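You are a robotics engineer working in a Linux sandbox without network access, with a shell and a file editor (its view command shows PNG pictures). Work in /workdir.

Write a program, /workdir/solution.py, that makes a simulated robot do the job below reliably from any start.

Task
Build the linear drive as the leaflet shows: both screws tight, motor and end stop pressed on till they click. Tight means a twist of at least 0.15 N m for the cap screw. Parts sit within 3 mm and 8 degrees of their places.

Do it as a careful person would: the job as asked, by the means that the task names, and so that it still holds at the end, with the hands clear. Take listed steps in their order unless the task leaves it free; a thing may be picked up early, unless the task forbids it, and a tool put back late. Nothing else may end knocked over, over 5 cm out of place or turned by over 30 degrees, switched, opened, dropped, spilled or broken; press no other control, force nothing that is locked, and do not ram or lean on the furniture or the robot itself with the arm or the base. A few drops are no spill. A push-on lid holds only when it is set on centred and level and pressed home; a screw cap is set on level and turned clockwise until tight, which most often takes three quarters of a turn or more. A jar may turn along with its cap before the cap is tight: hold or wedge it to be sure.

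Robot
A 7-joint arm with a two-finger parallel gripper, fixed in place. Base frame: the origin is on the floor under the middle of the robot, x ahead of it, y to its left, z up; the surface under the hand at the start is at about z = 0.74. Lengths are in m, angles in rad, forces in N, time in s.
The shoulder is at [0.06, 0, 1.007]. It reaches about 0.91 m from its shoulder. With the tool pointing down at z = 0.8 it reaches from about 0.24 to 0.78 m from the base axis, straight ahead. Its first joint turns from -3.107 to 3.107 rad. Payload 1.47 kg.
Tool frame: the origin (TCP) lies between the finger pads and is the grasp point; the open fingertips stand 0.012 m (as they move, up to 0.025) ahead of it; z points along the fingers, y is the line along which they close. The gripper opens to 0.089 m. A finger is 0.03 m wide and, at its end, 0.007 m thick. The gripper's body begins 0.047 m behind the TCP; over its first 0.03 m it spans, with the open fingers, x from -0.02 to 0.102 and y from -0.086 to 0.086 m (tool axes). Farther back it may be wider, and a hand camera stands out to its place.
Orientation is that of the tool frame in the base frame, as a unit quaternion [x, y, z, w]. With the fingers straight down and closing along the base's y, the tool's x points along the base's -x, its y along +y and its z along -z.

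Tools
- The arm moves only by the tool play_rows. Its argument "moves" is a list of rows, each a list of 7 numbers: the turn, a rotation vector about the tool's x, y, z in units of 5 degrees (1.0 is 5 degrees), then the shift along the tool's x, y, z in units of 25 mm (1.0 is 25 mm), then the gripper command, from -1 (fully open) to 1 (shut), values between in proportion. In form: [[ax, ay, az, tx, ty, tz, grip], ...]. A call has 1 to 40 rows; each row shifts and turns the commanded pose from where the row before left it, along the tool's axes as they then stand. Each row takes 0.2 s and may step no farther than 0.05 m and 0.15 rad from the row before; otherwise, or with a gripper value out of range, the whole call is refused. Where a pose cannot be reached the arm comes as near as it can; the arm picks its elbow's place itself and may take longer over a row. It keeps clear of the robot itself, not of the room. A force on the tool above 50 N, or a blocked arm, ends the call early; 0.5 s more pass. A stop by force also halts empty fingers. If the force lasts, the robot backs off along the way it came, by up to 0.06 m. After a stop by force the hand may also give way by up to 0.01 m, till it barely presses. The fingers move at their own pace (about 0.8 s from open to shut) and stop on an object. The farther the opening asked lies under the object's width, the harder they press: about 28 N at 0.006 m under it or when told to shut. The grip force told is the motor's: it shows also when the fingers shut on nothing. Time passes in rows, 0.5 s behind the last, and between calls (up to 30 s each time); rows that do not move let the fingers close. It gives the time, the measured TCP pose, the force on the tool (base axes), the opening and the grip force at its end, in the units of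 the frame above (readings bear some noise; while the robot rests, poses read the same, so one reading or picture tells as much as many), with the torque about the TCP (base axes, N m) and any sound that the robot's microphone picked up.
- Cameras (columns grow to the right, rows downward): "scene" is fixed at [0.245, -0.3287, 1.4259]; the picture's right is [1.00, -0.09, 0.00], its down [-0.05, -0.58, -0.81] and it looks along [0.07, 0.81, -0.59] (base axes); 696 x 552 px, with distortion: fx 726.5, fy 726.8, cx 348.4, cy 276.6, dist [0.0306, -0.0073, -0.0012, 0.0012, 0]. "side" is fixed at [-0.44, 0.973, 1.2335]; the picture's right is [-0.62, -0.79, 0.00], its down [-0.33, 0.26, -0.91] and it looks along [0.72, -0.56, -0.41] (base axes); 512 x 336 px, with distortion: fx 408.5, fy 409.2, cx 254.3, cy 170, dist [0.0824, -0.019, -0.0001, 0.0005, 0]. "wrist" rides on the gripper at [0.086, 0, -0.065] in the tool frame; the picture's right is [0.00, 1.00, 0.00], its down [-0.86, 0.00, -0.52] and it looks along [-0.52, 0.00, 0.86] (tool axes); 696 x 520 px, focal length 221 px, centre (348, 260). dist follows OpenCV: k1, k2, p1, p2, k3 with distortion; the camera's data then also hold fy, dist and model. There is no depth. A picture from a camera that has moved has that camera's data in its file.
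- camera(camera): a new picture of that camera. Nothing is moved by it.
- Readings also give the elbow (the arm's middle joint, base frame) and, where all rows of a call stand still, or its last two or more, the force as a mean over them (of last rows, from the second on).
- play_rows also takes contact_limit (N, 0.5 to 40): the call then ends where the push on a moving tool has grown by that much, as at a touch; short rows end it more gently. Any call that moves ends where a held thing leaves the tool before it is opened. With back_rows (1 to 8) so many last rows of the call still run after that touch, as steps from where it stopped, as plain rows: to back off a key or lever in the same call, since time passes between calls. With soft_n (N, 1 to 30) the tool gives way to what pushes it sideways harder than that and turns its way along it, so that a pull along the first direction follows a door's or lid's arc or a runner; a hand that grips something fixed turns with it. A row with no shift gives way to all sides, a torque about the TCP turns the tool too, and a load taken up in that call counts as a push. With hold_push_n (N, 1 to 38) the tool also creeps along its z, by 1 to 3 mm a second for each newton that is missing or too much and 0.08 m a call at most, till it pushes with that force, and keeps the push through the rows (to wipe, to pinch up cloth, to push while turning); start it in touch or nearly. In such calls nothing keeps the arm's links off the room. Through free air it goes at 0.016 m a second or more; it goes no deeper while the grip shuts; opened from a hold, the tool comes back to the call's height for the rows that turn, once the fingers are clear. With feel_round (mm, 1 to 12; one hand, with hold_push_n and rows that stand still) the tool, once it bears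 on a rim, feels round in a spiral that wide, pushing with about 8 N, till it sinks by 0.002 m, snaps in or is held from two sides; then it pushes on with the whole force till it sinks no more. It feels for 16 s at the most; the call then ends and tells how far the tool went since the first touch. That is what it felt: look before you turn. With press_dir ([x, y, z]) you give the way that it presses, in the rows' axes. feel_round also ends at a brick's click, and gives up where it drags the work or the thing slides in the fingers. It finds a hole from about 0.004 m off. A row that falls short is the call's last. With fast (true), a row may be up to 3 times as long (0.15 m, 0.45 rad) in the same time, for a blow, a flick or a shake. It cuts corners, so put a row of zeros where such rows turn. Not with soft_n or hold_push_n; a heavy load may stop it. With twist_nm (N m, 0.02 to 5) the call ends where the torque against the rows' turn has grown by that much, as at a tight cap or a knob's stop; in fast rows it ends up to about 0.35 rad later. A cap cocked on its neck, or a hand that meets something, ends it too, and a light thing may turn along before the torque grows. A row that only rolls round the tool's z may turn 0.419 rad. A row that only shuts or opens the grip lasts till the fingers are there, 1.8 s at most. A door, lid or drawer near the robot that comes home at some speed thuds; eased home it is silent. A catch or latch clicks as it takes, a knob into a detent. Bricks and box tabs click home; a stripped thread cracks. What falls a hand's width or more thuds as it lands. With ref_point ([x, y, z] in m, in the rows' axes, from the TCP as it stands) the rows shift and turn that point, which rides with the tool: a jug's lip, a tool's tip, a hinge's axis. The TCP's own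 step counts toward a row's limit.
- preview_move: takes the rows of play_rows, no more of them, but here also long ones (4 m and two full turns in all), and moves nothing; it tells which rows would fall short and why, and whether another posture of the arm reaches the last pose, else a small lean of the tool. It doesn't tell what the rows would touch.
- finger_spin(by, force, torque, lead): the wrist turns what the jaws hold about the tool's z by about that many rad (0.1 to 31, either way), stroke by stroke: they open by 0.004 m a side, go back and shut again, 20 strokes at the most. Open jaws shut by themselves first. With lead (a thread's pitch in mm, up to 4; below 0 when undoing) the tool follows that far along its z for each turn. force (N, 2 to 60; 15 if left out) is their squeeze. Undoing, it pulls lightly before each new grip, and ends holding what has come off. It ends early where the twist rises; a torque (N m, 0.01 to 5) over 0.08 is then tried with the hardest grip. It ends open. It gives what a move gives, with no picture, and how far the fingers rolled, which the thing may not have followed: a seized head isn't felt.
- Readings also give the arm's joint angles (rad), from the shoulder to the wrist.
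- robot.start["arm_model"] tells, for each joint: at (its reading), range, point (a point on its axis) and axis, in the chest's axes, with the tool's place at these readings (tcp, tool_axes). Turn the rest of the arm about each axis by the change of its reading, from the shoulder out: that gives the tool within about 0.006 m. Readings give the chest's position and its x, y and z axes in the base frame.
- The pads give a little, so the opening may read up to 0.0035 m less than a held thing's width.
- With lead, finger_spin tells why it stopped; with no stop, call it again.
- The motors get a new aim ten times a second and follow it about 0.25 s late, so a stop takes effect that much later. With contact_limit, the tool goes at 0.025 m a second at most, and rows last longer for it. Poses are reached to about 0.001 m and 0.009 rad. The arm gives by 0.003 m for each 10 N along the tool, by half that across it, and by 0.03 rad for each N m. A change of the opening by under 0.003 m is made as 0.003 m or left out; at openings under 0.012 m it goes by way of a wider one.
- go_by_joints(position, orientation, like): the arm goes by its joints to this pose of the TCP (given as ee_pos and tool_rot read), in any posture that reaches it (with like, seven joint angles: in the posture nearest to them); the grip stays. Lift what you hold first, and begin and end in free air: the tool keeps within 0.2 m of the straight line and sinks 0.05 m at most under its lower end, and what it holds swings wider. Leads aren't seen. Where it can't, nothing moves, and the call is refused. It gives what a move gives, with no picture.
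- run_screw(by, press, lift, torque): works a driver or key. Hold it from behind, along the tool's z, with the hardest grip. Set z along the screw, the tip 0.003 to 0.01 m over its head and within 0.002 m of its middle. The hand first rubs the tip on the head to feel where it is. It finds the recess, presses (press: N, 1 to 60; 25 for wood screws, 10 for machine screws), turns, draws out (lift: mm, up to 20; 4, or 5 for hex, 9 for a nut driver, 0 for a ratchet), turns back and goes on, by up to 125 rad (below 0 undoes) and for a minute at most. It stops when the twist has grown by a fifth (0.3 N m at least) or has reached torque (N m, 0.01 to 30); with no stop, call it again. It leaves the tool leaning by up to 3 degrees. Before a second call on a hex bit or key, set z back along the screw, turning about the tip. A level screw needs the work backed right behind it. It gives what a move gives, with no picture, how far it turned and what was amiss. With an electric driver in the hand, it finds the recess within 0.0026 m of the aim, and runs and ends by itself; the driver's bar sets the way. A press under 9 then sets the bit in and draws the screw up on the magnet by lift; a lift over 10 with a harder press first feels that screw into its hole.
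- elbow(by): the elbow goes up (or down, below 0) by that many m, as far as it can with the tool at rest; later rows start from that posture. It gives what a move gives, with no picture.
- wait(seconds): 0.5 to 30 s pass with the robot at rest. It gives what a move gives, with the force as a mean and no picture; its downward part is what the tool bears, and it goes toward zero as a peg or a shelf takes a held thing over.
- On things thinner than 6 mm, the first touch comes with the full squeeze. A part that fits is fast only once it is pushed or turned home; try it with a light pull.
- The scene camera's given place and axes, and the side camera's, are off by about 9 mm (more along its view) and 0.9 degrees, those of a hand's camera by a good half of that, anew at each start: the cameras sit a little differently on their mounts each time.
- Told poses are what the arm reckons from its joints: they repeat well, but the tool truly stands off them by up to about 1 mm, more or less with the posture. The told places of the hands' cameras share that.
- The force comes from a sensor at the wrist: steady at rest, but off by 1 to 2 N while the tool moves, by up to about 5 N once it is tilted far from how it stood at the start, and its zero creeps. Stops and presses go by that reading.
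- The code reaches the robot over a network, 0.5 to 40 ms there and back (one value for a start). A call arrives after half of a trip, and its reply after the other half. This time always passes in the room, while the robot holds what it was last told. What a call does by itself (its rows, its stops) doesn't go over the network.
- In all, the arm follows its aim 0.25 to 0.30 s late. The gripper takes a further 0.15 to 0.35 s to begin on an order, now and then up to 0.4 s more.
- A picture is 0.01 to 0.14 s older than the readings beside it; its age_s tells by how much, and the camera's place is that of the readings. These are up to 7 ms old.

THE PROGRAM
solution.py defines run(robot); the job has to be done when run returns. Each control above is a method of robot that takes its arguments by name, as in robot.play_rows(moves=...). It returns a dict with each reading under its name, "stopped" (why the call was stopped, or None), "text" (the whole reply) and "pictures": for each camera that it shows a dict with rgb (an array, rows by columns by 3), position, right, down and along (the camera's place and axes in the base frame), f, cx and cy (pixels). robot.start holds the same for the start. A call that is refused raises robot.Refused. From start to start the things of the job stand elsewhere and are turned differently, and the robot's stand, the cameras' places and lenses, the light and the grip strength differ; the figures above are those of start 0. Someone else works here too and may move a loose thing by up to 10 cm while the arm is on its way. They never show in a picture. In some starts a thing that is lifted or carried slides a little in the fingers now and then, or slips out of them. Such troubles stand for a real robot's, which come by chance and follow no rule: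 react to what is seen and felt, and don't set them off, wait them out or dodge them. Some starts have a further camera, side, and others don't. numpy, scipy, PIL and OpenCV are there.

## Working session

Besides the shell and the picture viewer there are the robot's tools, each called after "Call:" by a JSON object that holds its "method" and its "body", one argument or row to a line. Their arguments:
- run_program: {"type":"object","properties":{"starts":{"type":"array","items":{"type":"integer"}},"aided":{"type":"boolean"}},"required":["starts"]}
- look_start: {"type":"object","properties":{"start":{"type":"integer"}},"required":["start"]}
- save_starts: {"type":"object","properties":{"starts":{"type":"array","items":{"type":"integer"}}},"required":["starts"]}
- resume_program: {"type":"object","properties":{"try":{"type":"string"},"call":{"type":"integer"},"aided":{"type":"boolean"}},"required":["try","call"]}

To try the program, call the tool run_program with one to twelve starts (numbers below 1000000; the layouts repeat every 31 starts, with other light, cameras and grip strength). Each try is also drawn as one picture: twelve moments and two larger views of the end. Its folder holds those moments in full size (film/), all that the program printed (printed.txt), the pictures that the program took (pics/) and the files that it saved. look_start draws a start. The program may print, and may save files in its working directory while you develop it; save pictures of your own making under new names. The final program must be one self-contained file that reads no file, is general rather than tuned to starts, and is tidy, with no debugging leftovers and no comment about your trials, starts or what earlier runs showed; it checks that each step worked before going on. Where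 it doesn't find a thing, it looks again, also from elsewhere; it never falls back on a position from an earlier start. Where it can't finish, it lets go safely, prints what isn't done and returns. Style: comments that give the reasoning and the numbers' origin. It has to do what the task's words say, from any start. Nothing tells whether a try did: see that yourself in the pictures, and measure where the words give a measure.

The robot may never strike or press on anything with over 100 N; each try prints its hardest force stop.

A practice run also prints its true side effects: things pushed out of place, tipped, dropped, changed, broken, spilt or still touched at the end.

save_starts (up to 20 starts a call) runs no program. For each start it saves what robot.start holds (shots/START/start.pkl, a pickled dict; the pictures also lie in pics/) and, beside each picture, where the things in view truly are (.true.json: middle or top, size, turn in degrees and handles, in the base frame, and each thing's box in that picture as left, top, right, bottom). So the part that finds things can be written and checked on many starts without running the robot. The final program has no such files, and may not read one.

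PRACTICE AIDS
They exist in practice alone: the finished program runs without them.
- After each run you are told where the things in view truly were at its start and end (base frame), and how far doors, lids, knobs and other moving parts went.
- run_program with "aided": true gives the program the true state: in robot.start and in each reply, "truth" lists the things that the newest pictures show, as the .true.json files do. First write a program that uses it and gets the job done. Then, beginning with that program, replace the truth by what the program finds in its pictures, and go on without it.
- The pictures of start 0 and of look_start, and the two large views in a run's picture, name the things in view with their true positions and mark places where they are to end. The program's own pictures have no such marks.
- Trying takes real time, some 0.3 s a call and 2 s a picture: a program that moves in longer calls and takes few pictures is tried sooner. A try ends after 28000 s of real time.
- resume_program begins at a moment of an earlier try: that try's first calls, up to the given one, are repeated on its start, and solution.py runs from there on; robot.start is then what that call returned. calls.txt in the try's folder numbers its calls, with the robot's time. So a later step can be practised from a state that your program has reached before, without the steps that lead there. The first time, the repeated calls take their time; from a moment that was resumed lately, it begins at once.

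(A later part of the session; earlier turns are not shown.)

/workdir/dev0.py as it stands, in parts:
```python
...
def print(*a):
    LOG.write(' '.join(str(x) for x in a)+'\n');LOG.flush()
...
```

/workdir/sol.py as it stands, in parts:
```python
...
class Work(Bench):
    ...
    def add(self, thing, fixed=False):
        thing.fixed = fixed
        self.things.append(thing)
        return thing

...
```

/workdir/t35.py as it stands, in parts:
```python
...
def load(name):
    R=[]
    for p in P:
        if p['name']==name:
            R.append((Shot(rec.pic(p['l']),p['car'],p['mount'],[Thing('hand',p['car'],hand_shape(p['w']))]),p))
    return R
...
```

```bash
cd /workdir; grep -n -A12 '"spindle"' src/c_shapes.py | head -50; sed -n 255,296p src/g_job.py; grep -n "def spindle" -A45 src/g_job.py
```

```text
171:    "spindle": Shape(rod(8, 0, 166.5, "steel"), rod(10, 33, 61, "steel"), rod(6, 166.5, 178.7, "steel"),
172-                     rod(4.7, 178.7, 180, "steel")),
173-    "cover": Shape(slab(68, 48, 0, 5, "blue", corner=8), rod(25.7, 5, 15.3, "blue", SPINDLE_AXIS),
174-                   rod(22.3, 5, 11.4, "blue", PINION_AXIS), rod(21.3, 9, 15.3, None, SPINDLE_AXIS),
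175-                   rod(13, 0, 9, None, SPINDLE_AXIS), rod(19.2, 5, 11.4, None, PINION_AXIS),
176-                   rod(4.8, 0, 5, None, PINION_AXIS), *[rod(4.2, 0, 5, None, *at) for at in SCREW_HOLES],
177-                   *[rod(3.1, 0, 5, None, *at) for at in DOWELS], period=2 * np.pi),
178-    "screw": Shape(rod(4, 0, 13, "dark"), rod(6.5, 13, 21, "dark"), rod(3.3, 17, 21, None)),
179-    "key": Shape(slab(11, 9, -38, 38, "orange", z=97, turn=ALONG_X, corner=7, blunt=7), rod(3.2, 0, 87, "dark"),
180-                 period=np.pi),
181-    "ring": Shape(rod(23, 1.3, 8.7, "red"), rod(21.7, 0, 10, "red"), rod(10.5, 0, 10, None)),
182-    "half nut": Shape(half_rod(14.9, 0, 24, "brass"), half_rod(13.3, 24, 26, "brass"), rod(8.8, 0, 26, None),
183-                      period=2 * np.pi),
                for opening in (0.038, 0.032, 0.024):
                    arm.grip(opening)
                shut = 0.027 < arm.width < 0.031
                turn = np.clip(seam(self.shoot(), centre), -0.2, 0.2) if shut else 0
                if abs(turn) > allowed:
                    arm.line(centre @ upright((0, 0, 0), -turn) @ inv(centre) @ arm.pose, contact_limit=12)
                arm.grip(0.04)
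                if abs(turn) <= allowed or arm.line(tool, contact_limit=4):
                    break
        shots = [self.shoot()]
        arm.rise(0.12, 5 * MM, contact_limit=8)
        return shut, shots + [self.shoot()]

    def press_on(self, name, seat, force):
        """Set a part on and press it till its catch is heard: in the fingers, and if they slide, with their tips."""
        arm = self.arm

        def press(force):
            for push in (force, force + 6):
                if "snap" not in arm.heard:
                    arm.bear_down(push, np.zeros((15, 3)))
            arm.bear_down(1, np.zeros((10, 3)))
            return "snap" in arm.heard

        def with_tips():
            top = apply(part.pose, (0, 0, part.shape.high[2])) + UP * seat.short
            self.hover(tool_pose(top + UP * (fingertip(0) + 2 * MM), YAWS * DEG), MM, 0.015, [part])
            arm.rise(-0.019 - seat.short, 2 * MM, contact_limit=4)
            clicked = press(30)
            arm.rise(0.04)
            if not clicked:
                raise Trouble(f"the {name} has not clicked")
            return True

        arm.heard = ""
        part = self.install(name, seat, GRIPS[name], finish=lambda: press(force))
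        if "snap" not in arm.heard:
            self.persist(with_tips, 3)
        return part

    def end_stop(self):
        """The arm gives outward as it presses, which can leave the spindle leaning by its play: it is set straight."""
119:    def spindle(self):
120-        gear = self.the("gear")
121-        shots = self.measure_gear(gear, 3)
122-        hub = Thing("gear hub", gear.pose)
123-        settle(hub, shots, self.others(gear), MM, spin=True)
124-        flats = yaw_of(inv(self.housing.pose) @ hub.pose) / DEG + np.arange(0, 360, 60)
125-        self.build_in("spindle", SPINDLE_AXIS, 0, 12, 33, flats, SAG, twist=4.2, push=3, slack=7.5)
126-        self.measure_spindle()
127-
128-    def measure_spindle(self):
129-        """Till the upper bearing is in, the spindle leans by a degree or so about its foot."""
130-        spindle = self.the("spindle")
131-        shots = self.views(apply(spindle.pose, (0, 0, 0.15)), 0.2, 2, (5, 20), skip=[spindle])
132-        self.align(shots)
133-        foot = spindle.pose[:3, 3]
134-        seen = Thing("spindle", pose(foot, np.cross(UP, self.lean)))
135-        fit(seen, shots, self.others(spindle), 4 * MM, free=(1, 1, 0, 1, 1, 0))
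136-        self.lean = unit(apply(seen.pose, (0, 0, 0.18)) - foot) * [1, 1, 0]
137-
138-    def cover(self):
139-        self.guide = self.build_in("cover", 0, 0, 46.7, 8, [0], twist=0.6, threaded=True)
140-
141-    def screws(self):
142-        loose = [thing for thing in self.built if thing.name == "screw"]
143-
144-        def tighten_all():
145-            hold = self.hold
146-            while loose:
147-                self.tighten(loose[0], hold)
148-                loose.pop(0)
149-
150-        self.install("key", self.resting_places(self.the("key"))[0], GRIPS["key"], tighten_all)
151-        self.measure_spindle()
152-
153-    def tighten(self, screw, hold):
154-        """Run a screw down with the held key, in strokes of the wrist. It goes down by 7 mm, 1.25 mm for each turn.
155-
156-        A key that rests on the head drags a loose screw along, and drops 4.5 mm into it when the flats meet. The
157-        push is light: rubbing it about, as run_screw does, would swing this long key in the fingers.
158-        """
159-        arm, home = self.arm, self.housing.pose[2, 3] + 0.060
160-        head = apply(screw.pose, (0, 0, 0.021))
161-        start = tool_pose((0, 0, 0), arm.bearing(head) + STROKE / 2)
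162-
163-        def tip():
164-            return apply(arm.pose, self.hold[:3, 3])
```

```bash
cd /workdir && cat > t81.py <<'E'
from vz import *
import sys,glob,os
for p in sorted(glob.glob('runs/03[689]_*')+glob.glob('runs/04[012]_*')):
    d=os.path.basename(p)
    try: L=rec.load(d)
    except Exception as e: print(d,e); continue
    out=[];last=None;T2={}
    for l in L:
        o=l['out']
        if l['name']=='camera':
            T={t['name']:t for t in o['truth']}; T2.update(T)
            s=T.get('short threaded spindle')
            if s and s['centre'][2]<.85 and s['centre'][2]>.838:
                ob=T2.get('large orange ball bearing',{'centre':[0,0,0]})['centre'][2]>.79
                es=T2.get('yellow end stop',{'centre':[0,0,0]})['centre'][2]>.92
                cv=T2.get('blue housing cover',{'centre':[0,0,0]})['centre'][2]>.79
                cur=(int(round(s['centre'][2]*1000))-840,s['tilt'],'S' if es else 'O' if ob else 'C' if cv else '-')
                if cur!=last: out.append('%s%d/%d'%(cur[2],cur[0],cur[1]))
                last=cur
    if 'yellow end stop' in T2 and 'small black ball bearing' in T2:
        off=(np.array(T2['yellow end stop']['centre'])-T2['small black ball bearing']['centre'])[:2]*1000
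        g=T2['white gear wheel'];s=T2['short threaded spindle']
        print(d,' '.join(out),'| off',off.round(0),'dyaw',(s['yaw']-g['yaw']+30)%60-30, 'gz',g['centre'][2])
E
timeout 500 python t81.py
```

```text
036_start105 -2/1 C2/1 -2/1 C2/1 O2/1 S2/1 | off [1. 2.] dyaw 0.0 gz 0.773
036_start107 -2/1 C2/1 O2/1 O2/0 O2/1 S2/1 O2/1 S2/1 | off [1. 2.] dyaw -1.0 gz 0.773
036_start113 -1/1 C1/1 C1/0 O1/0 O1/1 O1/0 S1/0 | off [0. 0.] dyaw -4.0 gz 0.773
036_start115 -1/1 C1/1 C1/0 C1/1 C1/0 O1/0 O1/1 O1/0 S1/0 S1/1 | off [-1.  1.] dyaw 2.0 gz 0.774
036_start117 -2/1 C2/1 O2/1 O2/0 S2/0 S2/1 | off [3. 1.] dyaw -1.0 gz 0.773
036_start122 -2/1 C2/1 C1/1 C1/0 O1/0 S1/0 S1/1 | off [ 2. -1.] dyaw 3.0 gz 0.774
036_start123 -1/0 C1/0 O1/0 O1/1 O1/0 S1/0 | off [ 0. -1.] dyaw -1.0 gz 0.773
036_start124 -2/1 C2/1 C1/1 C1/0 O1/0 S1/0 | off [-1.  1.] dyaw 3.0 gz 0.774
036_start125 -2/1 C2/1 C1/0 O1/0 S1/0 | off [0. 0.] dyaw -4.0 gz 0.773
036_start126 -1/1 C1/1 C1/0 O1/0 S1/0 | off [-1.  1.] dyaw -3.0 gz 0.773
036_start127 -1/0 C1/0 O1/0 S1/0 S1/1 | off [1. 1.] dyaw 1.0 gz 0.773
036_start128 -1/1 C1/1 C1/0 O1/0 S1/0 | off [1. 1.] dyaw -2.0 gz 0.773
038_start160 -1/0 C1/0 C1/1 C1/0 O1/0 O1/1 | off [-251.  -51.] dyaw -1.0 gz 0.773
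038_start161 -2/1 C2/1 -2/1 C2/1 O2/1 S2/1 | off [2. 0.] dyaw 2.0 gz 0.773
038_start162 -1/1 C1/1 C1/0 C1/1 C1/0 O1/0 S1/0 | off [0. 1.] dyaw 4.0 gz 0.773
038_start163 -2/1 C2/1 C1/1 C1/0 O1/0 S1/0 | off [-1.  1.] dyaw 4.0 gz 0.773
038_start164 -2/1 C2/1 O2/1 S2/1 | off [0. 3.] dyaw 0.0 gz 0.773
038_start165 -2/1 C2/1 O2/1 S2/1 | off [1. 2.] dyaw 0.0 gz 0.773
038_start166 -1/0 C1/0 | off [218.  57.] dyaw 2.0 gz 0.773
038_start168 -2/0 C2/0 C2/1 C1/1 C1/0 O1/0 O1/1 O1/0 O1/1 O1/0 S1/0 | off [1. 1.] dyaw -3.0 gz 0.773
038_start170 -1/0 C1/0 C1/1 C1/0 O1/0 S1/0 | off [0. 0.] dyaw 4.0 gz 0.773
038_start171 -1/0 C1/0 O1/0 O1/1 O1/0 S1/0 | off [0. 1.] dyaw 3.0 gz 0.774
038_start172 -1/1 C1/1 C1/0 O1/0 O1/1 O1/0 S1/0 | off [0. 0.] dyaw 3.0 gz 0.773
038_start173 -2/0 C2/0 C2/1 O2/1 S2/1 | off [2. 2.] dyaw 1.0 gz 0.773
039_start191 -2/1 C2/1 O2/1 O2/0 S2/0 S2/1 | off [1. 2.] dyaw -2.0 gz 0.773
039_start193 -2/1 C2/1 C1/1 C1/0 O1/0 O1/1 O1/0 O1/1 O2/1 S2/1 S1/0 | off [1. 1.] dyaw 3.0 gz 0.773
039_start197 -1/0 C1/0 O1/0 S1/0 | off [1. 0.] dyaw 3.0 gz 0.773
039_start205 -2/1 C2/1 C9/6 | off [145. -53.] dyaw -1.0 gz 0.781
039_start207 -2/1 C2/1 O2/1 O1/1 S1/1 S1/0 | off [0. 0.] dyaw 2.0 gz 0.773
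039_start208 -2/1 C2/1 O2/1 S2/1 | off [2. 2.] dyaw 1.0 gz 0.773
039_start209 -1/0 C1/0 O1/0 O1/1 O1/0 S1/0 | off [1. 1.] dyaw 2.0 gz 0.773
039_start211 -1/0 C1/0 | off [-33. 184.] dyaw -3.0 gz 0.773
039_start212 -2/1 C2/1 O2/1 S2/1 | off [2. 1.] dyaw 0.0 gz 0.773
039_start213 -1/0 C1/0 C1/1 C1/0 O1/0 O1/1 O1/0 S1/0 | off [0. 0.] dyaw 1.0 gz 0.773
039_start214 -1/0 C1/0 O1/0 O1/1 O1/0 S1/0 S1/1 | off [1. 1.] dyaw 0.0 gz 0.773
039_start216 -2/1 C2/1 O2/1 S2/1 | off [1. 3.] dyaw -1.0 gz 0.773
040_start205 -2/1 C2/1 O2/1 S2/1 | off [2. 2.] dyaw -2.0 gz 0.773
040_start211 -2/1 C2/1 O2/1 O2/0 O2/1 S2/1 S2/0 | off [0. 0.] dyaw -2.0 gz 0.773
040_start217 -1/0 C1/0 O1/0 S1/0 | off [0. 0.] dyaw 3.0 gz 0.773
040_start218 -1/1 C1/1 C1/0 O1/0 S1/0 | off [0. 1.] dyaw 3.0 gz 0.773
040_start219 -2/1 C2/1 O2/1 S2/1 | off [2. 2.] dyaw -1.0 gz 0.773
040_start220 -2/1 C2/1 O2/1 O2/0 O2/1 O2/0 O2/1 O2/0 S2/0 | off [0. 1.] dyaw -1.0 gz 0.773
040_start221 -1/0 C1/0 C1/1 C1/0 O1/0 O1/1 O1/0 O1/1 S1/1 | off [1. 1.] dyaw -1.0 gz 0.773
040_start229 -2/1 | off [  77. -337.] dyaw 26.0 gz 0.773
040_start231 -1/0 C1/0 O1/0 S1/0 S1/1 | off [1. 1.] dyaw 0.0 gz 0.773
040_start237 -1/0 C1/0 O1/0 S1/0 | off [0. 0.] dyaw -3.0 gz 0.773
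040_start241 -2/1 C2/1 O2/1 S2/1 | off [0. 2.] dyaw 1.0 gz 0.773
040_start246 -2/1 C2/1 O2/1 S2/1 | off [2. 0.] dyaw 1.0 gz 0.773
041_start248 -1/0 C1/0 O1/0 O1/1 O1/0 S1/0 | off [1. 0.] dyaw -4.0 gz 0.773
041_start249 -2/1 -1/0 C1/0 C1/1 C1/0 O1/0 S1/0 | off [0. 1.] dyaw 4.0 gz 0.773
041_start257 -2/1 -1/1 C1/1 C1/0 O1/0 S1/0 | off [ 0. -1.] dyaw 2.0 gz 0.773
041_start260 -1/0 C1/0 C1/1 O1/1 O1/0 O1/1 | off [  77. -337.] dyaw 0.0 gz 0.773
042_start254 -2/1 C2/1 O2/1 O2/0 O2/1 S2/1 | off [-2.  1.] dyaw 0.0 gz 0.773
042_start291 -2/1 C2/1 O2/1 O2/0 O2/1 O2/0 S2/0 S2/1 | off [1. 1.] dyaw 0.0 gz 0.773
```

```bash
cd /workdir && cat > t82.py <<'E'
from vz import *
import sys,glob,os,pickle
R=[]
for p in sorted(glob.glob('runs/03[689]_*')+glob.glob('runs/04[012]_*')):
    d=os.path.basename(p)
    L=rec.load(d)
    last=None;T2={};out=[]
    for l in L:
        o=l['out']
        if l['name']=='camera':
            T={t['name']:t for t in o['truth']}; T2.update(T)
            s=T.get('short threaded spindle')
            if s and s['centre'][2]<.845 and s['centre'][2]>.838 and 'white gear wheel' in T and 'small black ball bearing' in T:
                g=T['white gear wheel'];b=T['small black ball bearing']
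                cur=(int(round(s['centre'][2]*1000))-840,int((s['yaw']-g['yaw']+30)%60-30),int((s['yaw']-b['yaw'])%360),int(round(g['centre'][2]*1000))-770)
                R.append((d,l['n'])+cur+(s['tilt'],))
                if last is None or cur[0]!=last[0] or abs(cur[1]-last[1])>1: out.append('%d:z%d d%+d b%d g%d'%((l['n'],)+cur)); last=cur
    print(d,' | '.join(out))
pickle.dump(R,open('v/R82.pkl','wb'))
import collections
C=collections.defaultdict(set)
for r in R: C[(abs(r[3]),r[2])].add(r[0])
for k in sorted(C): print(k,len(C[k]))
E
timeout 500 python t82.py | cut -c1-250
```

```text
036_start105 295:z2 d+0 b4 g3
036_start107 233:z2 d-1 b153 g3 | 803:z2 d+1 b154 g3 | 1001:z2 d-1 b152 g3
036_start113 239:z1 d+0 b171 g3 | 437:z1 d-2 b169 g3 | 527:z1 d-4 b166 g3
036_start115 278:z1 d-2 b309 g3 | 517:z1 d+0 b311 g3 | 555:z1 d+2 b313 g3 | 611:z1 d+4 b315 g3 | 975:z1 d+2 b314 g4
036_start117 267:z2 d+0 b208 g3
036_start122 279:z2 d+3 b307 g3 | 356:z1 d+3 b307 g3 | 500:z1 d+5 b309 g3 | 734:z1 d+3 b308 g3
036_start123 331:z1 d-2 b345 g3
036_start124 208:z2 d+0 b99 g3 | 254:z1 d+0 b99 g3 | 379:z1 d+2 b101 g3 | 408:z1 d+4 b103 g3
036_start125 286:z2 d+0 b200 g3 | 352:z1 d+0 b201 g3 | 435:z1 d-2 b199 g3 | 512:z1 d-4 b197 g3
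036_start126 250:z1 d+0 b171 g3 | 411:z1 d-2 b169 g3 | 631:z1 d-4 b166 g3
036_start127 272:z1 d+1 b43 g3 | 742:z1 d+3 b45 g3 | 847:z1 d+1 b44 g3
036_start128 242:z1 d+0 b258 g3 | 374:z1 d-2 b256 g3
038_start160 252:z1 d-1 b165 g3
038_start161 293:z2 d+2 b213 g3
038_start162 552:z1 d+2 b311 g3 | 826:z1 d+4 b313 g3
038_start163 260:z2 d+1 b67 g3 | 338:z1 d+2 b68 g3 | 426:z1 d+4 b70 g3
038_start164 283:z2 d+0 b94 g3
038_start165 251:z2 d+0 b58 g3
038_start166 230:z1 d+2 b72 g3
038_start168 238:z2 d-3 b260 g4 | 296:z1 d-3 b260 g3 | 472:z1 d-5 b258 g3 | 612:z1 d-3 b259 g3
038_start170 249:z1 d-2 b249 g3 | 385:z1 d+0 b251 g3 | 452:z1 d+2 b253 g3 | 479:z1 d+4 b255 g3
038_start171 247:z1 d+1 b100 g3 | 348:z1 d+3 b101 g3 | 405:z1 d+5 b103 g3 | 1047:z1 d+3 b103 g3
038_start172 254:z1 d+3 b11 g3
038_start173 239:z2 d+0 b62 g3
039_start191 223:z2 d-2 b176 g3
039_start193 250:z2 d+3 b7 g3 | 564:z1 d+3 b7 g3 | 644:z1 d+5 b9 g3 | 858:z2 d+3 b8 g3 | 919:z1 d+3 b8 g3
039_start197 241:z1 d+3 b134 g3
039_start205 231:z2 d-1 b353 g3
039_start207 238:z2 d+0 b36 g3 | 733:z2 d+2 b37 g3 | 763:z1 d+2 b37 g3
039_start208 266:z2 d+0 b304 g3
039_start209 267:z1 d+3 b346 g3
039_start211 254:z1 d-3 b286 g3
039_start212 274:z2 d+1 b92 g3
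039_start213 240:z1 d+1 b75 g3
039_start214 228:z1 d+2 b197 g3 | 466:z1 d+0 b195 g3
039_start216 248:z2 d-2 b27 g3
040_start205 271:z2 d-2 b357 g3
040_start211 271:z2 d-2 b264 g4
040_start217 246:z1 d+0 b99 g3 | 314:z1 d+2 b101 g3 | 397:z1 d+4 b103 g3
040_start218 225:z1 d+1 b188 g3 | 381:z1 d+3 b190 g3
040_start219 408:z2 d+0 b1 g3
040_start220 249:z2 d+0 b26 g3
040_start221 254:z1 d-2 b253 g3 | 341:z1 d+0 b255 g3
040_start229 228:z2 d-2 b15 g3 | 235:z2 d+0 b18 g3 | 242:z2 d-4 b10 g4 | 249:z2 d+2 b22 g3 | 256:z2 d-4 b6 g4 | 263:z2 d+2 b26 g4 | 267:z2 d-4 b4 g4 | 272:z2 d+3 b33 g4 | 279:z2 d-4 b0 g4 | 286:z2 d+4 b37 g4 | 293:z2 d-2 b357 g4 | 300:z2 d+2 b40 g4 |
040_start231 226:z1 d+0 b75 g3
040_start237 232:z1 d+0 b169 g3 | 385:z1 d-2 b167 g3 | 444:z1 d-4 b166 g3
040_start241 242:z2 d+1 b240 g3
040_start246 273:z2 d+0 b303 g3
041_start248 259:z1 d-2 b110 g3 | 421:z1 d-4 b108 g3
041_start249 235:z2 d+0 b190 g3 | 246:z1 d+0 b190 g3 | 406:z1 d+2 b192 g3 | 441:z1 d+4 b194 g3
041_start257 225:z2 d+1 b162 g3 | 235:z1 d+0 b162 g3 | 404:z1 d+2 b164 g3
041_start260 242:z1 d-1 b15 g3 | 952:z1 d+1 b16 g3 | 1106:z1 d-1 b15 g3
042_start254 239:z2 d+0 b210 g3
042_start291 223:z2 d+0 b58 g3
(0, 1) 15
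(0, 2) 19
(1, 1) 20
(1, 2) 21
(2, 1) 25
(2, 2) 8
(3, 1) 25
(3, 2) 7
(4, 1) 19
(4, 2) 1
(5, 1) 13
```

```bash
cd /workdir; ls *.py | tr '\n' ' '; cat dev.py | head -60; cat x2.py | head -60; sed -n 1,118p src/g_job.py; cat src/b_arm.py | sed -n 1,400p | grep -n "def " 
```

```text
build.py dev.py dev0.py e1.py e2.py e3.py e9.py ed.py fin.py g1.py g2.py g3.py g4.py geo.py gf.py hv.py lg.py lm.py mock.py mont.py p1.py p2.py p3.py p4.py p5.py p6.py rec.py skip.py sol.py solution.py st.py stop.py t1.py t10.py t11.py t12.py t13.py t14.py t15.py t16.py t17.py t18.py t19.py t2.py t20.py t21.py t22.py t23.py t24.py t25.py t26.py t27.py t28.py t29.py t3.py t30.py t31.py t32.py t33.py t34.py t35.py t36.py t37.py t38.py t39.py t4.py t40.py t41.py t42.py t43.py t44.py t45.py t46.py t47.py t48.py t49.py t5.py t50.py t51.py t52.py t6.py t60.py t61.py t62.py t63.py t64.py t65.py t66.py t67.py t68.py t69.py t7.py t70.py t71.py t72.py t73.py t74.py t75.py t76.py t77.py t8.py t80.py t81.py t82.py t9.py tp.py vz.py x1.py x2.py x3.py x4.py xf.py xk.py xo.py y.py # ---- dev wrapper (appended by build.py)
import os as _os, pickle as _pk, time as _tm, builtins as _bi
_LOG = open('log.txt', 'w') if 'runs' in _os.getcwd() else None
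np.set_printoptions(precision=4, suppress=True, linewidth=200)
def log(*a):
    _bi.print(*a, file=_LOG, flush=True)
class Rec:
    def __init__(s, r):
        s.r = r; s.start = r.start; s.Refused = r.Refused; s.n = 0; s.last = r.start; s.f = open('rec.pkl', 'wb'); s.tag = ''; s.truth = {}
        _pk.dump(dict(n=0, name='start', kw={}, out={k: v for k, v in r.start.items() if k != 'pictures'}), s.f)
    def __getattr__(s, name):
        def call(**kw):
            t = _tm.time()
            try: out = getattr(s.r, name)(**kw)
            except s.r.Refused as e:
                log('   !! REFUSED', name, np.round(kw.get('position', 0), 3), np.round(kw.get('like', 0), 2), 'from', s.last['joint angles'], str(e)[:300])
                if globals().get('STOP_REFUSED'): raise SystemExit
                raise
            s.n += 1
            o = {k: v for k, v in out.items() if k != 'pictures'}
            o['pictures'] = {c: {k: v for k, v in p.items() if k != 'rgb'} for c, p in (out.get('pictures') or {}).items()}
            if name == 'camera': s.seen = out.get('truth')
            else: s.last = o; o.pop('truth', None)
            _pk.dump(dict(n=s.n, name=name, kw=kw, out=o, real=_tm.time() - t, tag=s.tag, last=s.last), s.f); s.f.flush()
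            return out
        return call
# ---- dev logging
import traceback as _tb
_N={'small black ball bearing':'black bearing','white gear wheel':'gear','brass pinion':'pinion','short threaded spindle':'spindle','blue housing cover':'cover','large orange ball bearing':'orange bearing','red buffer ring':'ring','bronze half nut':'half nut','green nut carriage':'carriage','cap screw':'screw','yellow end stop':'end stop','black motor':'motor','gear housing':'housing','tee handled hex key':'key'}
def _err(job,name,where,t=None):
    seen=getattr(job.robot,'seen',None) or []
    c=[t for t in seen if _N.get(t['name'])==name]
    if not c: return '(unseen)'
    sh=SHAPES[name];m=apply(where,{'housing':(0,0,.0299)}.get(name,sh.middle))
    t=min(c,key=lambda t:norm(t['centre']-m));d=(m-t['centre'])*1e3
    dy=np.degrees(wrap(yaw_of(where)-np.radians(t['yaw']),sh.period)) if sh.period else 0
    return '(%.1f %.1f %.1f|%.0f tilt %.0f/%s)'%(*d,dy,np.degrees(tilt_of(where)),t.get('tilt'))
def _T(job): return '%d %.0fs'%(job.robot.n,job.robot.last['time_s'])
def _wrap(cls,name,after=None,before=None):
    f=getattr(cls,name)
    def g(s,*a,**k):
        if before: before(s,*a,**k)
        try: r=f(s,*a,**k)
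        except (Trouble,Stuck) as e:
            if not getattr(e,'logged',0): log('   !!',_T(s) if hasattr(s,'robot') else '',name,repr(e));e.logged=1
            raise
        if after: after(s,r,*a,**k)
        return r
    setattr(cls,name,g)
_fit0=fit;_lastfit=[0,0]
def fit(*a,**k):
    r=_fit0(*a,**k);_lastfit[:]=r;return r
_settle0=settle;_lastsettle=[0]
def settle(*a,**k):
    _lastsettle[0]=_settle0(*a,**k);return _lastsettle[0]
_wrap(Search,'roughly',lambda s,r,*a:s.radius<.5 or not r or r[0][0]<SURE and 1 and log('   rough',s.name,[(round(float(a),2),t.middle.round(3).tolist()) for a,t in r[:3]]))
_wrap(Search,'closely',lambda s,r,*a:log('   closely',s.name,'%.2f'%r[0],r[1].middle))
def _b_install(s,name,*a,**k): s.robot.tag=name;log(_T(s),'INSTALL',name)
_wrap(Work,'install',before=_b_install)
def _lean(w): return np.degrees(np.arcsin(w[2,0]))
def _b_pick(s,t,way):
    w=t.pose@way.tool;log(' ',_T(s),'pick',t.name,t.middle,'w %.0f lean %.0f cost %.1f'%(way.width*1e3,_lean(w),way.cost))
_wrap(Bench,'pick',lambda s,r,t,*a,**k:log('   picked w %.4f F %.0f err'%(s.arm.width,s.arm.reply['finger_force']),_err(s,t.name,t.pose),'share %.2f'%_lastsettle[0]),_b_pick)
def _b_ch(s): s._h=s.hold
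def _a_ch(s,r):
    d=s.hold@inv(s._h);log('   ',_T(s),'hold err',_err(s,s.held.name,s.arm.pose@s.hold),'' if np.allclose(d,np.eye(4)) else 'SLID %s %.1f'%((s.hold-s._h)[:3,3]*1e3,turn_of(d)[1]/DEG))
_wrap(Bench,'check_hold',_a_ch,_b_ch)
_wrap(Work,'insert',lambda s,r,seat,p:log('   ',_T(s),'inserted h %.1f'%(1e3*((s.arm.pose@s.hold)[2,3]-seat.goals[p,2,3])),'lean %.0f'%_lean(s.arm.pose),'guide',_err(s,s.guide.name,s.guide.pose)))
def _b_la(s,t): log('  ',_T(s),'LOOK AGAIN',t.name,t.middle,'lastfit %.2f %d'%tuple(_lastfit),_err(s,t.name,t.pose))
_wrap(Work,'look_again',lambda s,r,t:log('  ',_T(s),'found',t.name,t.middle,_err(s,t.name,t.pose)),_b_la)
_wrap(Work,'inspect',lambda s,r,t,seat,*a:log('    inspect',r,'%.2f'%_lastfit[0],'seat',_err(s,t.name,seat.goals[np.argmin(abs(yaw_of(inv(seat.goals)@t.pose)))])))
_wrap(Job,'measure_gear',lambda s,r,g,*a:log('    gear',_err(s,'gear',g.pose)))
_wrap(Job,'measure_spindle',lambda s,r:log('    spindle',_err(s,'spindle',pose(s.the('spindle').pose[:3,3],np.cross(UP,s.lean)))))
_wrap(Work,'shift',before=lambda s,t,*a:log('  SHIFT',t.name))
_wrap(Work,'clear_way',before=lambda s,t,*a:log('  CLEAR WAY',t.name))
_wrap(Work,'put_aside',before=lambda s:log('  PUT ASIDE',s.held.name))
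_wrap(Job,'press_on',lambda s,r,*a:log('    click',s.arm.heard.split()))
_seam0=seam
def seam(*a):
    r=_seam0(*a);log('    seam %.1f'%(r/DEG),[t['yaw'] for t in _R[0].seen or [] if 'half' in t['name']],'housing %.0f'%(yaw_of(a[1])/DEG));return r
_R=[0]
_wrap(Job,'squeeze',lambda s,r,*a:log('    squeeze',r[0]))
_wrap(Job,'tighten',lambda s,r,t,h:log('   ',_T(s),'tight',_err(s,'screw',t.pose)))
_wrap(Job,'orange_bearing',lambda s,r:log('    patted',_err(s,'orange bearing',s.the('orange bearing').pose)))
_wrap(Bench,'travel');_wrap(Work,'place');_wrap(Work,'persist')
_play0=Arm.play


# ---------------------------------------------------------------- the job

OVER_SPINDLE = (-38, -30, -46)      # leans at which the spindle passes behind the hand
# How each part is held to build it in; a second entry is a second choice.
GRIPS = {
    "black bearing": [grips(35, 6, (0, 12, -12), bite=2)],
    "gear": [grips(33.8, 14, (0, 15, 30, -15), bite=2)],
    "pinion": [grips(19.6, 17, (0, 12, -12), bite=2)],
    "spindle": [grips(16, 142, (0, 15, 30))],
    "cover": [grips(44.6, 5.7, (0,), (-39, 39), x=PINION_AXIS, ahead=26)],
    "screw": [grips(13, 13.8, (0, 15, 30, -15), bite=2)],
    "key": [grips(18, 80, (0,), (0, 180))],
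    "orange bearing": [grips(42, 3, OVER_SPINDLE, bite=0.7)],
    "ring": [grips(46, 1.5, OVER_SPINDLE)],
    "far half nut": [grips(30, 3, OVER_SPINDLE, (180,), ahead=9),
                     grips(29, 3, OVER_SPINDLE, (162, 198), ahead=9, dislike=1.5)],
    "near half nut": [grips(30, 3, OVER_SPINDLE, (0,), ahead=20),
                      grips(29, 3, OVER_SPINDLE, (-18, 18), ahead=20, dislike=1.5)],
    "carriage": [grips(40, 23, OVER_SPINDLE, bite=2)],
    "motor": [grips(37.2, 50, (0, -15, -30, 15))],
    "end stop": [grips(26, 5, (0, 15, 30, -15, -30))],
}
# Plain and big parts are looked for first, so that their colours can't be taken for another part's.
LOOSE = ("cover", "gear", "motor", "ring", "carriage", "pinion", "end stop", "orange bearing", "black bearing",
         "half nut", "half nut", "screw", "screw")
SPINDLE_TOP, DOWEL_TOP = 192, 55                    # mm over the bench
STROKE = 306 * DEG                                  # five flats of the key and its play; the wrist has 350 degrees
TORQUE = 0.3                                        # N m: twice what the task calls tight


class Job(Work):
    """The steps of the leaflet. Seats are in the housing's frame: x toward the pinion, z from the bench."""

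    def seat(self, x, y, z, entry, yaws=YAWS, sag=0, **how):
        rise = (SPINDLE_TOP + 8 if how.get("threaded") else DOWEL_TOP + 12) - z + sag
        return Seat(self.housing, upright(np.array([x, y, z]) * MM, np.array(yaws) * DEG), entry, rise, **how)

    def build_in(self, name, *place, **how):
        return self.install(name, self.seat(*place, **how), GRIPS[name])

    # -- finding everything

    def find_housing(self):
        """The housing and a shot from over it. The leaflet can look much like it, so two shots have to agree."""
        pictures, shoulder = self.robot.start["pictures"], self.arm.pivots[0]
        bearing = self.arm.bearing(self.arm.pose[:3, 3])
        sweep = (shoulder + 0.42 * heading(bearing + turn) for turn in itertools.cycle((0, 0.6, -0.6, 1.2, -1.2)))

        def matches(shots):
            return Search("housing in its nest", shots, [], shoulder, 0.8).roughly() if shots else []

        first = (matches([self.shoot(pictures["wrist"])])
                 + matches([Shot(pictures["scene"], camera_pose(pictures["scene"]), np.eye(4))]))
        place = max((guess.middle for _, guess in first), default=None,
                    key=lambda place: sum(score ** 2 for score, other in first if norm(other.middle - place) < 0.04))
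        for _ in range(10):
            place = next(sweep) if place is None else place
            shots = self.high_view(place, 0, 25)
            found = next((guess for score, guess in matches(shots) if score > 0.9), None)
            if found and norm(found.middle - place) < 0.07:
                return Thing("housing", found.pose), shots
            place = found and found.middle
        raise Stuck("the housing is nowhere to be seen")

    def survey(self):
        self.arm.grip(0)
        housing, shots = self.find_housing()
        self.housing = self.guide = housing
        shots += self.look_round()
        self.mount = calibrate(housing, shots, [], 0.016)
        self.top = bench_top(shots, housing.middle)
        self.built = [self.add(housing, True)]
        self.add(Thing("nest", housing.pose), True)
        facing = [upright((0, 0, 0), yaw_of(housing.pose) + turn * DEG) for turn in range(-30, 31, 6)]
        behind = apply(housing.pose, (0, 0.3, 0))
        for score, leaflet in Search("leaflet", shots, self.things, behind, 0.3).roughly(facing)[:1]:
            if score > 0.7:
                self.add(leaflet, True)
        for name in ("key", "spindle"):
            stand, _, floor, _ = SOCKETS[name]
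            stand = self.add(self.locate(stand, shots), True)
            self.add(Thing(name, shifted(stand.pose, UP * floor * MM)))
        self.floor = TABLE + 0.06                   # about as high as the motor, till all parts are known
        for name in LOOSE:
            self.add(self.locate(name, shots))
        self.floor = TABLE
        # Near and slanted shots tell a shift of the camera from a turn of it.
        close = self.views(apply(housing.pose, (0, 0, 0.046)), 0.15, 6, (5, 35, -25))
        self.mount = calibrate(housing, close + shots, self.others(housing), 3 * MM)
        for thing in self.others(housing):
            if thing.name in LOOSE or "stand" in thing.name:
                settle(thing, close + shots, self.others(thing), 2 * MM)

    def locate(self, name, shots):
        centre = self.housing.middle
        return self.find(name, [lambda: self.seek(name, shots, centre, 0.6, (0, 80) if name == "screw" else (0,)),
                                lambda: self.seek(name, self.look_round(0.06), centre, 0.8),
                                lambda: self.seek(name, self.views(centre, 0.24, 4), centre, 0.25)])

    # -- the steps

    def gears(self):
        gear = self.build_in("gear", SPINDLE_AXIS, 0, 22, 3)
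        self.measure_gear(gear, 2)
        # A gap of the pinion must meet the gear's nearest tooth; the gear has twice as many.
        local = inv(self.housing.pose) @ gear.pose
        tooth = wrap(yaw_of(local), np.pi / 14) + local[1, 3] / 0.035
        self.build_in("pinion", PINION_AXIS, 0, 22, 12, (np.arange(14) + 0.5) * 360 / 14 - 2 * tooth / DEG, twist=5)

    def measure_gear(self, gear, count):
        """The gear lies loose in its pocket till the spindle is in."""
        shots = self.views(gear.middle, 0.14, count, (20, 5), skip=[gear])
        self.align(shots)
        settle(gear, shots, self.others(gear), 3 * MM)
        return shots

8:def fingertip(opening):
16:    def __init__(self, robot):
29:    def note(self, reply):
41:    def bearing(self, place):
46:    def chain(self, joints):
57:    def shaky(joints):
61:    def solve(self, targets, seed=None):
92:    def play(self, rows, **options):
96:    def line(self, target, step=0.03, **options):
105:    def reach(self, target):
109:    def rise(self, by, step=0.03, **options):
112:    def bear_down(self, force, steps):
117:    def home_in(self, target, point=(0, 0, 0), **options):
126:    def jump(self, joints):
133:    def grip(self, opening):
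```

```bash
cd /workdir && grep -n "class Bench" -A75 src/e_bench.py; grep -n "def align" -A22 src/*.py; grep -n "def views" -A45 src/e_bench.py; grep -n "def hover" -A22 src/f_work.py; grep -n "def home_in" -A22 src/b_arm.py; grep -n "def persist" -A28 src/f_work.py
```

```text
98:class Bench:
99-    """What stands where, and how the hand gets about among it."""
100-
101-    def __init__(self, robot):
102-        self.robot, self.arm = robot, Arm(robot)
103-        self.told_mount = self.mount = inv(self.arm.pose) @ camera_pose(robot.start["pictures"]["wrist"])
104-        self.things = [Thing("robot", pose([*self.arm.pivots[0][:2], TABLE]))]
105-        self.things[0].fixed = True
106-        self.floor = 0.95                           # till the bench has been seen: over the spindle's top
107-        self.top = None                             # the bench top's outline
108-        self.held = self.hold = self.likeness = None        # the thing in the hand, its pose there, and its look
109-        self.opening = OPEN                         # how far the fingers open to let go of it
110-        self.strayed = []                           # things that are not where they were believed to be
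111-
112-    def others(self, *these):
113-        return [thing for thing in self.things if thing not in these]
114-
115-    @staticmethod
116-    def expect(stopped):
117-        if stopped:
118-            raise Trouble("the hand met something")
119-
120-    # -- room for the hand
121-
122-    def outline(self, opening=None):
123-        """Points on the hand and the berth each needs: empty at that opening, or as it is now, with what it holds."""
124-        points, berth = hand_points(round(min(opening or self.arm.width, OPEN) / MM))
125-        if self.held and not opening:
126-            load = apply(self.hold, self.held.shape.skin(self.held.shape.size / 12))
127-            if self.held.name in TALL:
128-                load = np.vstack([load, load + (0, 0, SAG * MM)])
129-            points, berth = np.vstack([points, load]), np.r_[berth, np.zeros(len(load))]
130-        return points, berth
131-
132-    def clearance(self, tools, joints, opening=None, skip=()):
133-        """For a stack of tool poses, the room at the fingertips and the room round all else; below 0 it collides."""
134-        points, berth = self.outline(opening)
135-        things, points = self.others(*skip), apply(tools, points)
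136-        room = distance(things, points.reshape(-1, 3), 0.025).reshape(len(tools), -1) - berth
137-        height = points[..., 2] - self.floor - berth
138-        room = np.minimum(room, np.where((berth > 0) | (opening is None), height, np.where(height > 0, 1, -1)))
139-        # The wrist and forearm, as balls of 6 cm radius from the flange to the elbow.
140-        pivots = self.arm.chain(joints)[1]
141-        balls = np.concatenate([apply(tools, [[0, 0, -0.2], [0, 0, -0.24]]),
142-                                np.linspace(pivots[:, 5], pivots[:, 3], 6, axis=1)], 1)
143-        links = np.minimum(distance([t for t in things if t.name != "robot"], balls.reshape(-1, 3), 0.1),
144-                           balls[..., 2].ravel() - TABLE + 0.01).reshape(len(tools), -1).min(1) - 0.06
145-        return room[:, berth == 0].min(1), np.minimum(room[:, berth > 0].min(1), links)
146-
147-    def rate(self, tools, opening, rise, skip=()):
148-        """What it costs to come down to each of these poses from rise above, and the joint angles there."""
149-        flat = tools.reshape(-1, 4, 4)
150-        _, first, back = np.unique(flat.round(4) + 0.0, axis=0, return_index=True, return_inverse=True)
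151-        joints, cost = self.arm.solve(flat[first])
152-        heights = np.linspace(0, rise, int(rise / 0.03) + 2)
153-        for height in heights:
154-            alive = np.flatnonzero(np.isfinite(cost))
155-            for some in np.array_split(alive, len(alive) // 40 + 1) if len(alive) else ():
156-                raised = shifted(flat[first[some]], UP * height)
157-                angles, strain = self.arm.solve(raised, joints[some])
158-                room = np.array(self.clearance(raised, angles, opening, skip))
159-                crowding = (np.clip(1 - room / 0.012, 0, 1) ** 2).sum(0)
160-                sight = apply(raised, np.linspace(self.mount[:3, 3], (0.025, 0, 0), 12)).reshape(-1, 3)
161-                blind = (distance(self.others(*skip), sight, 0.01) < 6 * MM).reshape(len(some), -1).any(1)
162-                cost[some] += np.where(room.min(0) > 0, (strain + crowding + blind) / len(heights), np.inf)
163-        back = back.reshape(tools.shape[:-2])
164-        return cost[back], joints[back]
165-
166-    def lowest(self, tools):
167-        """How high the lowest point of the hand and its load is."""
168-        return apply(tools, self.outline()[0])[..., 2].min(-1)
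169-
170-    def routes(self, target, joints):
171-        """Ways to a pose as chains of poses, the best first: up, across to a spot by the target, up, and over it.
172-
173-        A load is kept low for as much of the way as can be, so that it comes to no harm if it slips. Far out, the
src/f_work.py:187:    def align(self, shots):
src/f_work.py-188-        """The housing has a millimetre of play in its nest: follow it, and with it all that is built in."""
src/f_work.py-189-        seen = Thing(self.guide.name, self.guide.pose)
src/f_work.py-190-        others = self.others(self.guide) + ([Thing(self.held.name, self.arm.pose @ self.hold)] if self.held else [])
src/f_work.py-191-        share, count = fit(seen, shots, others, 1.5 * MM)
src/f_work.py-192-        change = seen.pose @ inv(self.guide.pose)
src/f_work.py-193-        if share > 0.5 and count > 100 and norm(seen.middle - self.guide.middle) < 2.5 * MM:
src/f_work.py-194-            for thing in self.built:
src/f_work.py-195-                thing.pose = change @ thing.pose
src/f_work.py-196-
src/f_work.py-197-    # -- planning
src/f_work.py-198-
src/f_work.py-199-    def plan(self, thing, choices, seat, then=0.0):
src/f_work.py-200-        """The cheapest Way to take a thing to a seat with one of these Grips, or None; then is each place's toll."""
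src/f_work.py-201-        best, goals = None, shifted(seat.goals, UP * seat.short)
src/f_work.py-202-        for (slack, dislike), grip in itertools.product([(SLACK, 0), (SLACK / 2, 1.5)], choices):
src/f_work.py-203-            if len(grip.tools) and not (best and best.cost < 2 + dislike):
src/f_work.py-204-                tools, opening = thing.pose @ grip.tools, grip.width + slack
src/f_work.py-205-                take, take_joints = self.rate(tools, opening, 0.05, [thing])
src/f_work.py-206-                take += dislike + grip.dislike + sum(norm(tools - failed, axis=(1, 2)) < 0.6 for failed in self.failed)
src/f_work.py-207-                ways = [way for way in np.argsort(take)[:40] if np.isfinite(take[way])]
src/f_work.py-208-                if ways:
src/f_work.py-209-                    put, put_joints = self.rate(goals[:, None] @ grip.tools[ways], opening, seat.rise, [thing])
267:    def views(self, point, reach, count, leans=(5, 30, -15), seen=(), skip=()):
268-        """Shots of a point from reach away, from directions that differ; the point lies clear of the fingers."""
269-        yaw, lean = grid(YAWS, leans).T * DEG
270-        tools = tool_pose((0, 0, 0), yaw, lean)
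271-        tools = shifted(tools, point - apply(tools, apply(self.mount, [[0, -0.2 * reach, reach]]))[:, 0])
272-        eyes = (tools @ self.mount)[:, :3, 3]
273-        sight = np.linspace(point, eyes, 24, axis=1)[:, 4:].reshape(-1, 3)
274-        cost, joints = self.rate(tools, self.arm.width + 0.02, 0.02)
275-        cost += 2 * (distance(self.others(*skip), sight, 0.01) < 5 * MM).reshape(len(tools), -1).any(1)
276-        shots = []
277-        while len(shots) < count and np.isfinite(cost).any():
278-            alike = sum(np.exp(-(norm(eyes - s.camera[:3, 3], axis=1) / (0.7 * reach)) ** 2) for s in [*seen, *shots])
279-            best = np.argmin(cost + 0.08 * abs(joints - self.arm.joints).max(1) + 1.5 * alike)
280-            cost[best] = np.inf
281-            with contextlib.suppress(Trouble):
282-                self.travel(tools[best], joints[best])
283-                shots.append(self.shoot())
284-        return shots
285-
286-    # -- gripping
287-
288-    def pick(self, thing, way):
289-        """Take a thing that way and lift it clear. It is measured anew on the way down."""
290-        arm, others = self.arm, self.others(thing)
291-        arm.grip(way.opening)
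292-        self.travel(shifted(thing.pose @ way.tool, UP * 0.05), way.take)
293-        seen = Thing(thing.name, thing.pose)
294-        share = settle(seen, [self.shoot()], others, 5 * MM)
295-        if self.strayed:
296-            raise Trouble(f"the {self.strayed[0].name} has been moved")
297-        # A low camera tells distance and yaw badly: they stay as seen from above, or have to be seen so anew.
298-        low, aside, change = arm.pose[2, 0] < -0.4, arm.pose[:3, 1], seen.middle - thing.middle
299-        if share > 0.45 and not (low and norm(change) > 4 * MM):
300-            thing.pose = shifted(thing.pose, aside * (change @ aside) * [1, 1, 0]) if low else seen.pose
301-        elif not thing.checked:
302-            self.lose(thing, f"the {thing.name} is not where it was")
303-        target, thing.checked = thing.pose @ way.tool, False
304-        self.expect(arm.home_in(shifted(target, UP * 0.045)))
305-        arm.line(target, 5 * MM, contact_limit=4)
306-        if arm.pose[2, 3] - target[2, 3] > 2 * MM:
307-            arm.rise(0.05)
308-            self.lose(thing, f"the fingers met something on their way to the {thing.name}")
309-        arm.grip(0)
310-        if not -4.5 * MM < arm.width - way.width < 3 * MM:      # the pads give by up to 3.5 mm
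311-            arm.grip(way.opening)
312-            arm.rise(0.05)
310:    def hover(self, tools, opening, rise, parts, dislike=0.0):
311-        """Bring the empty fingers, that far open, to rise over the best of these poses at built-in parts; gives it."""
312-        cost, joints = self.rate(tools, opening, rise, parts)
313-        if np.isinf(cost).all():
314-            self.clear_way(parts[0], [Grips(opening - SLACK, tools, 0)], rise)
315-            raise Trouble(f"the hand had no room at the {parts[0].name}")
316-        best = np.argmin(cost + dislike)
317-        self.arm.grip(opening)
318-        self.travel(shifted(tools[best], UP * rise), joints[best])
319-        self.expect(self.arm.home_in(shifted(tools[best], UP * rise)))
320-        return tools[best]
321-
322-    def put_aside(self):
323-        """Set the held part down, upright or as it lay. It may be caught somewhere, so it is first drawn up."""
324-        arm, thing = self.arm, self.held
325-        for seat in 2 * self.resting_places(thing) + self.resting_places(thing, tilt_of(thing.pose) + 1e-6):
326-            cost, joints = self.rate(seat.goals @ inv(self.hold), self.opening, seat.rise)
327-            if np.isfinite(cost).any():
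328-                best = np.argmin(cost + 0.08 * abs(joints - arm.joints).max(1))
329-                try:
330-                    arm.rise(0.03, 0.01, contact_limit=10)
331-                    self.check_hold()
332-                    self.hints = [seat.goals[best]]
117:    def home_in(self, target, point=(0, 0, 0), **options):
118-        """Go to a pose, and mend what is left at that point of the tool's frame: aims come in steps of 0.7 mm."""
119-        for _ in range(4):
120-            miss = norm((apply(target, point) - apply(self.pose, point)) * [1, 1, 0.5])
121-            if miss < 0.35 * MM and norm(turn_of(target @ inv(self.pose))) < 0.6 * DEG:
122-                break
123-            if stopped := self.line(target, **options):
124-                return stopped
125-
126-    def jump(self, joints):
127-        """Go by the joints, which also puts the elbow where solve wants it."""
128-        target = self.chain(joints[None])[0][0]
129-        quaternion = Rotation.from_matrix(target[:3, :3]).as_quat()
130-        return self.note(self.robot.go_by_joints(position=target[:3, 3].tolist(), orientation=quaternion.tolist(),
131-                                                 like=joints.tolist()))
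132-
133-    def grip(self, opening):
134-        self.opening = min(max(opening, 0.0), OPEN)
135-        return self.play([np.zeros(6)] * 2)
82:    def persist(self, attempt, count=24):
83-        """Call attempt till it gives something, each time with an empty hand and all things where they are known."""
84-        reason, self.failed = "nothing helped", []
85-        for _ in range(count):
86-            try:
87-                if self.arm.laden:
88-                    self.put_aside()
89-                elif self.held:                     # it has slipped, and the fingers may have shut on the spindle
90-                    self.strayed.insert(0, self.let_go())
91-                while self.strayed:
92-                    self.look_again(self.strayed[0])
93-                if result := attempt():
94-                    return result
95-            except Trouble as trouble:
96-                print(f"Trying again: {trouble}.")
97-                reason = trouble
98-        raise Stuck(reason)
99-
100-    # -- finding parts
101-
102-    def high_view(self, place, turn, lean):
103-        """A shot from high over a place, or as near to it as the arm reaches; none if it can't."""
104-        bearing = self.arm.bearing(place)
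105-        tool = tool_pose((0, 0, 1.0), bearing + turn * DEG, lean * DEG)
106-        places = place - np.outer(np.arange(12) * 0.02, heading(bearing))
107-        tools = shifted(tool, (places - apply(tool, self.mount[:3, 3])) * [1, 1, 0])
108-        cost, joints = self.rate(tools, self.arm.width + MM, 0)
109-        best = np.argmax(np.isfinite(cost))
110-        with contextlib.suppress(Trouble):
```

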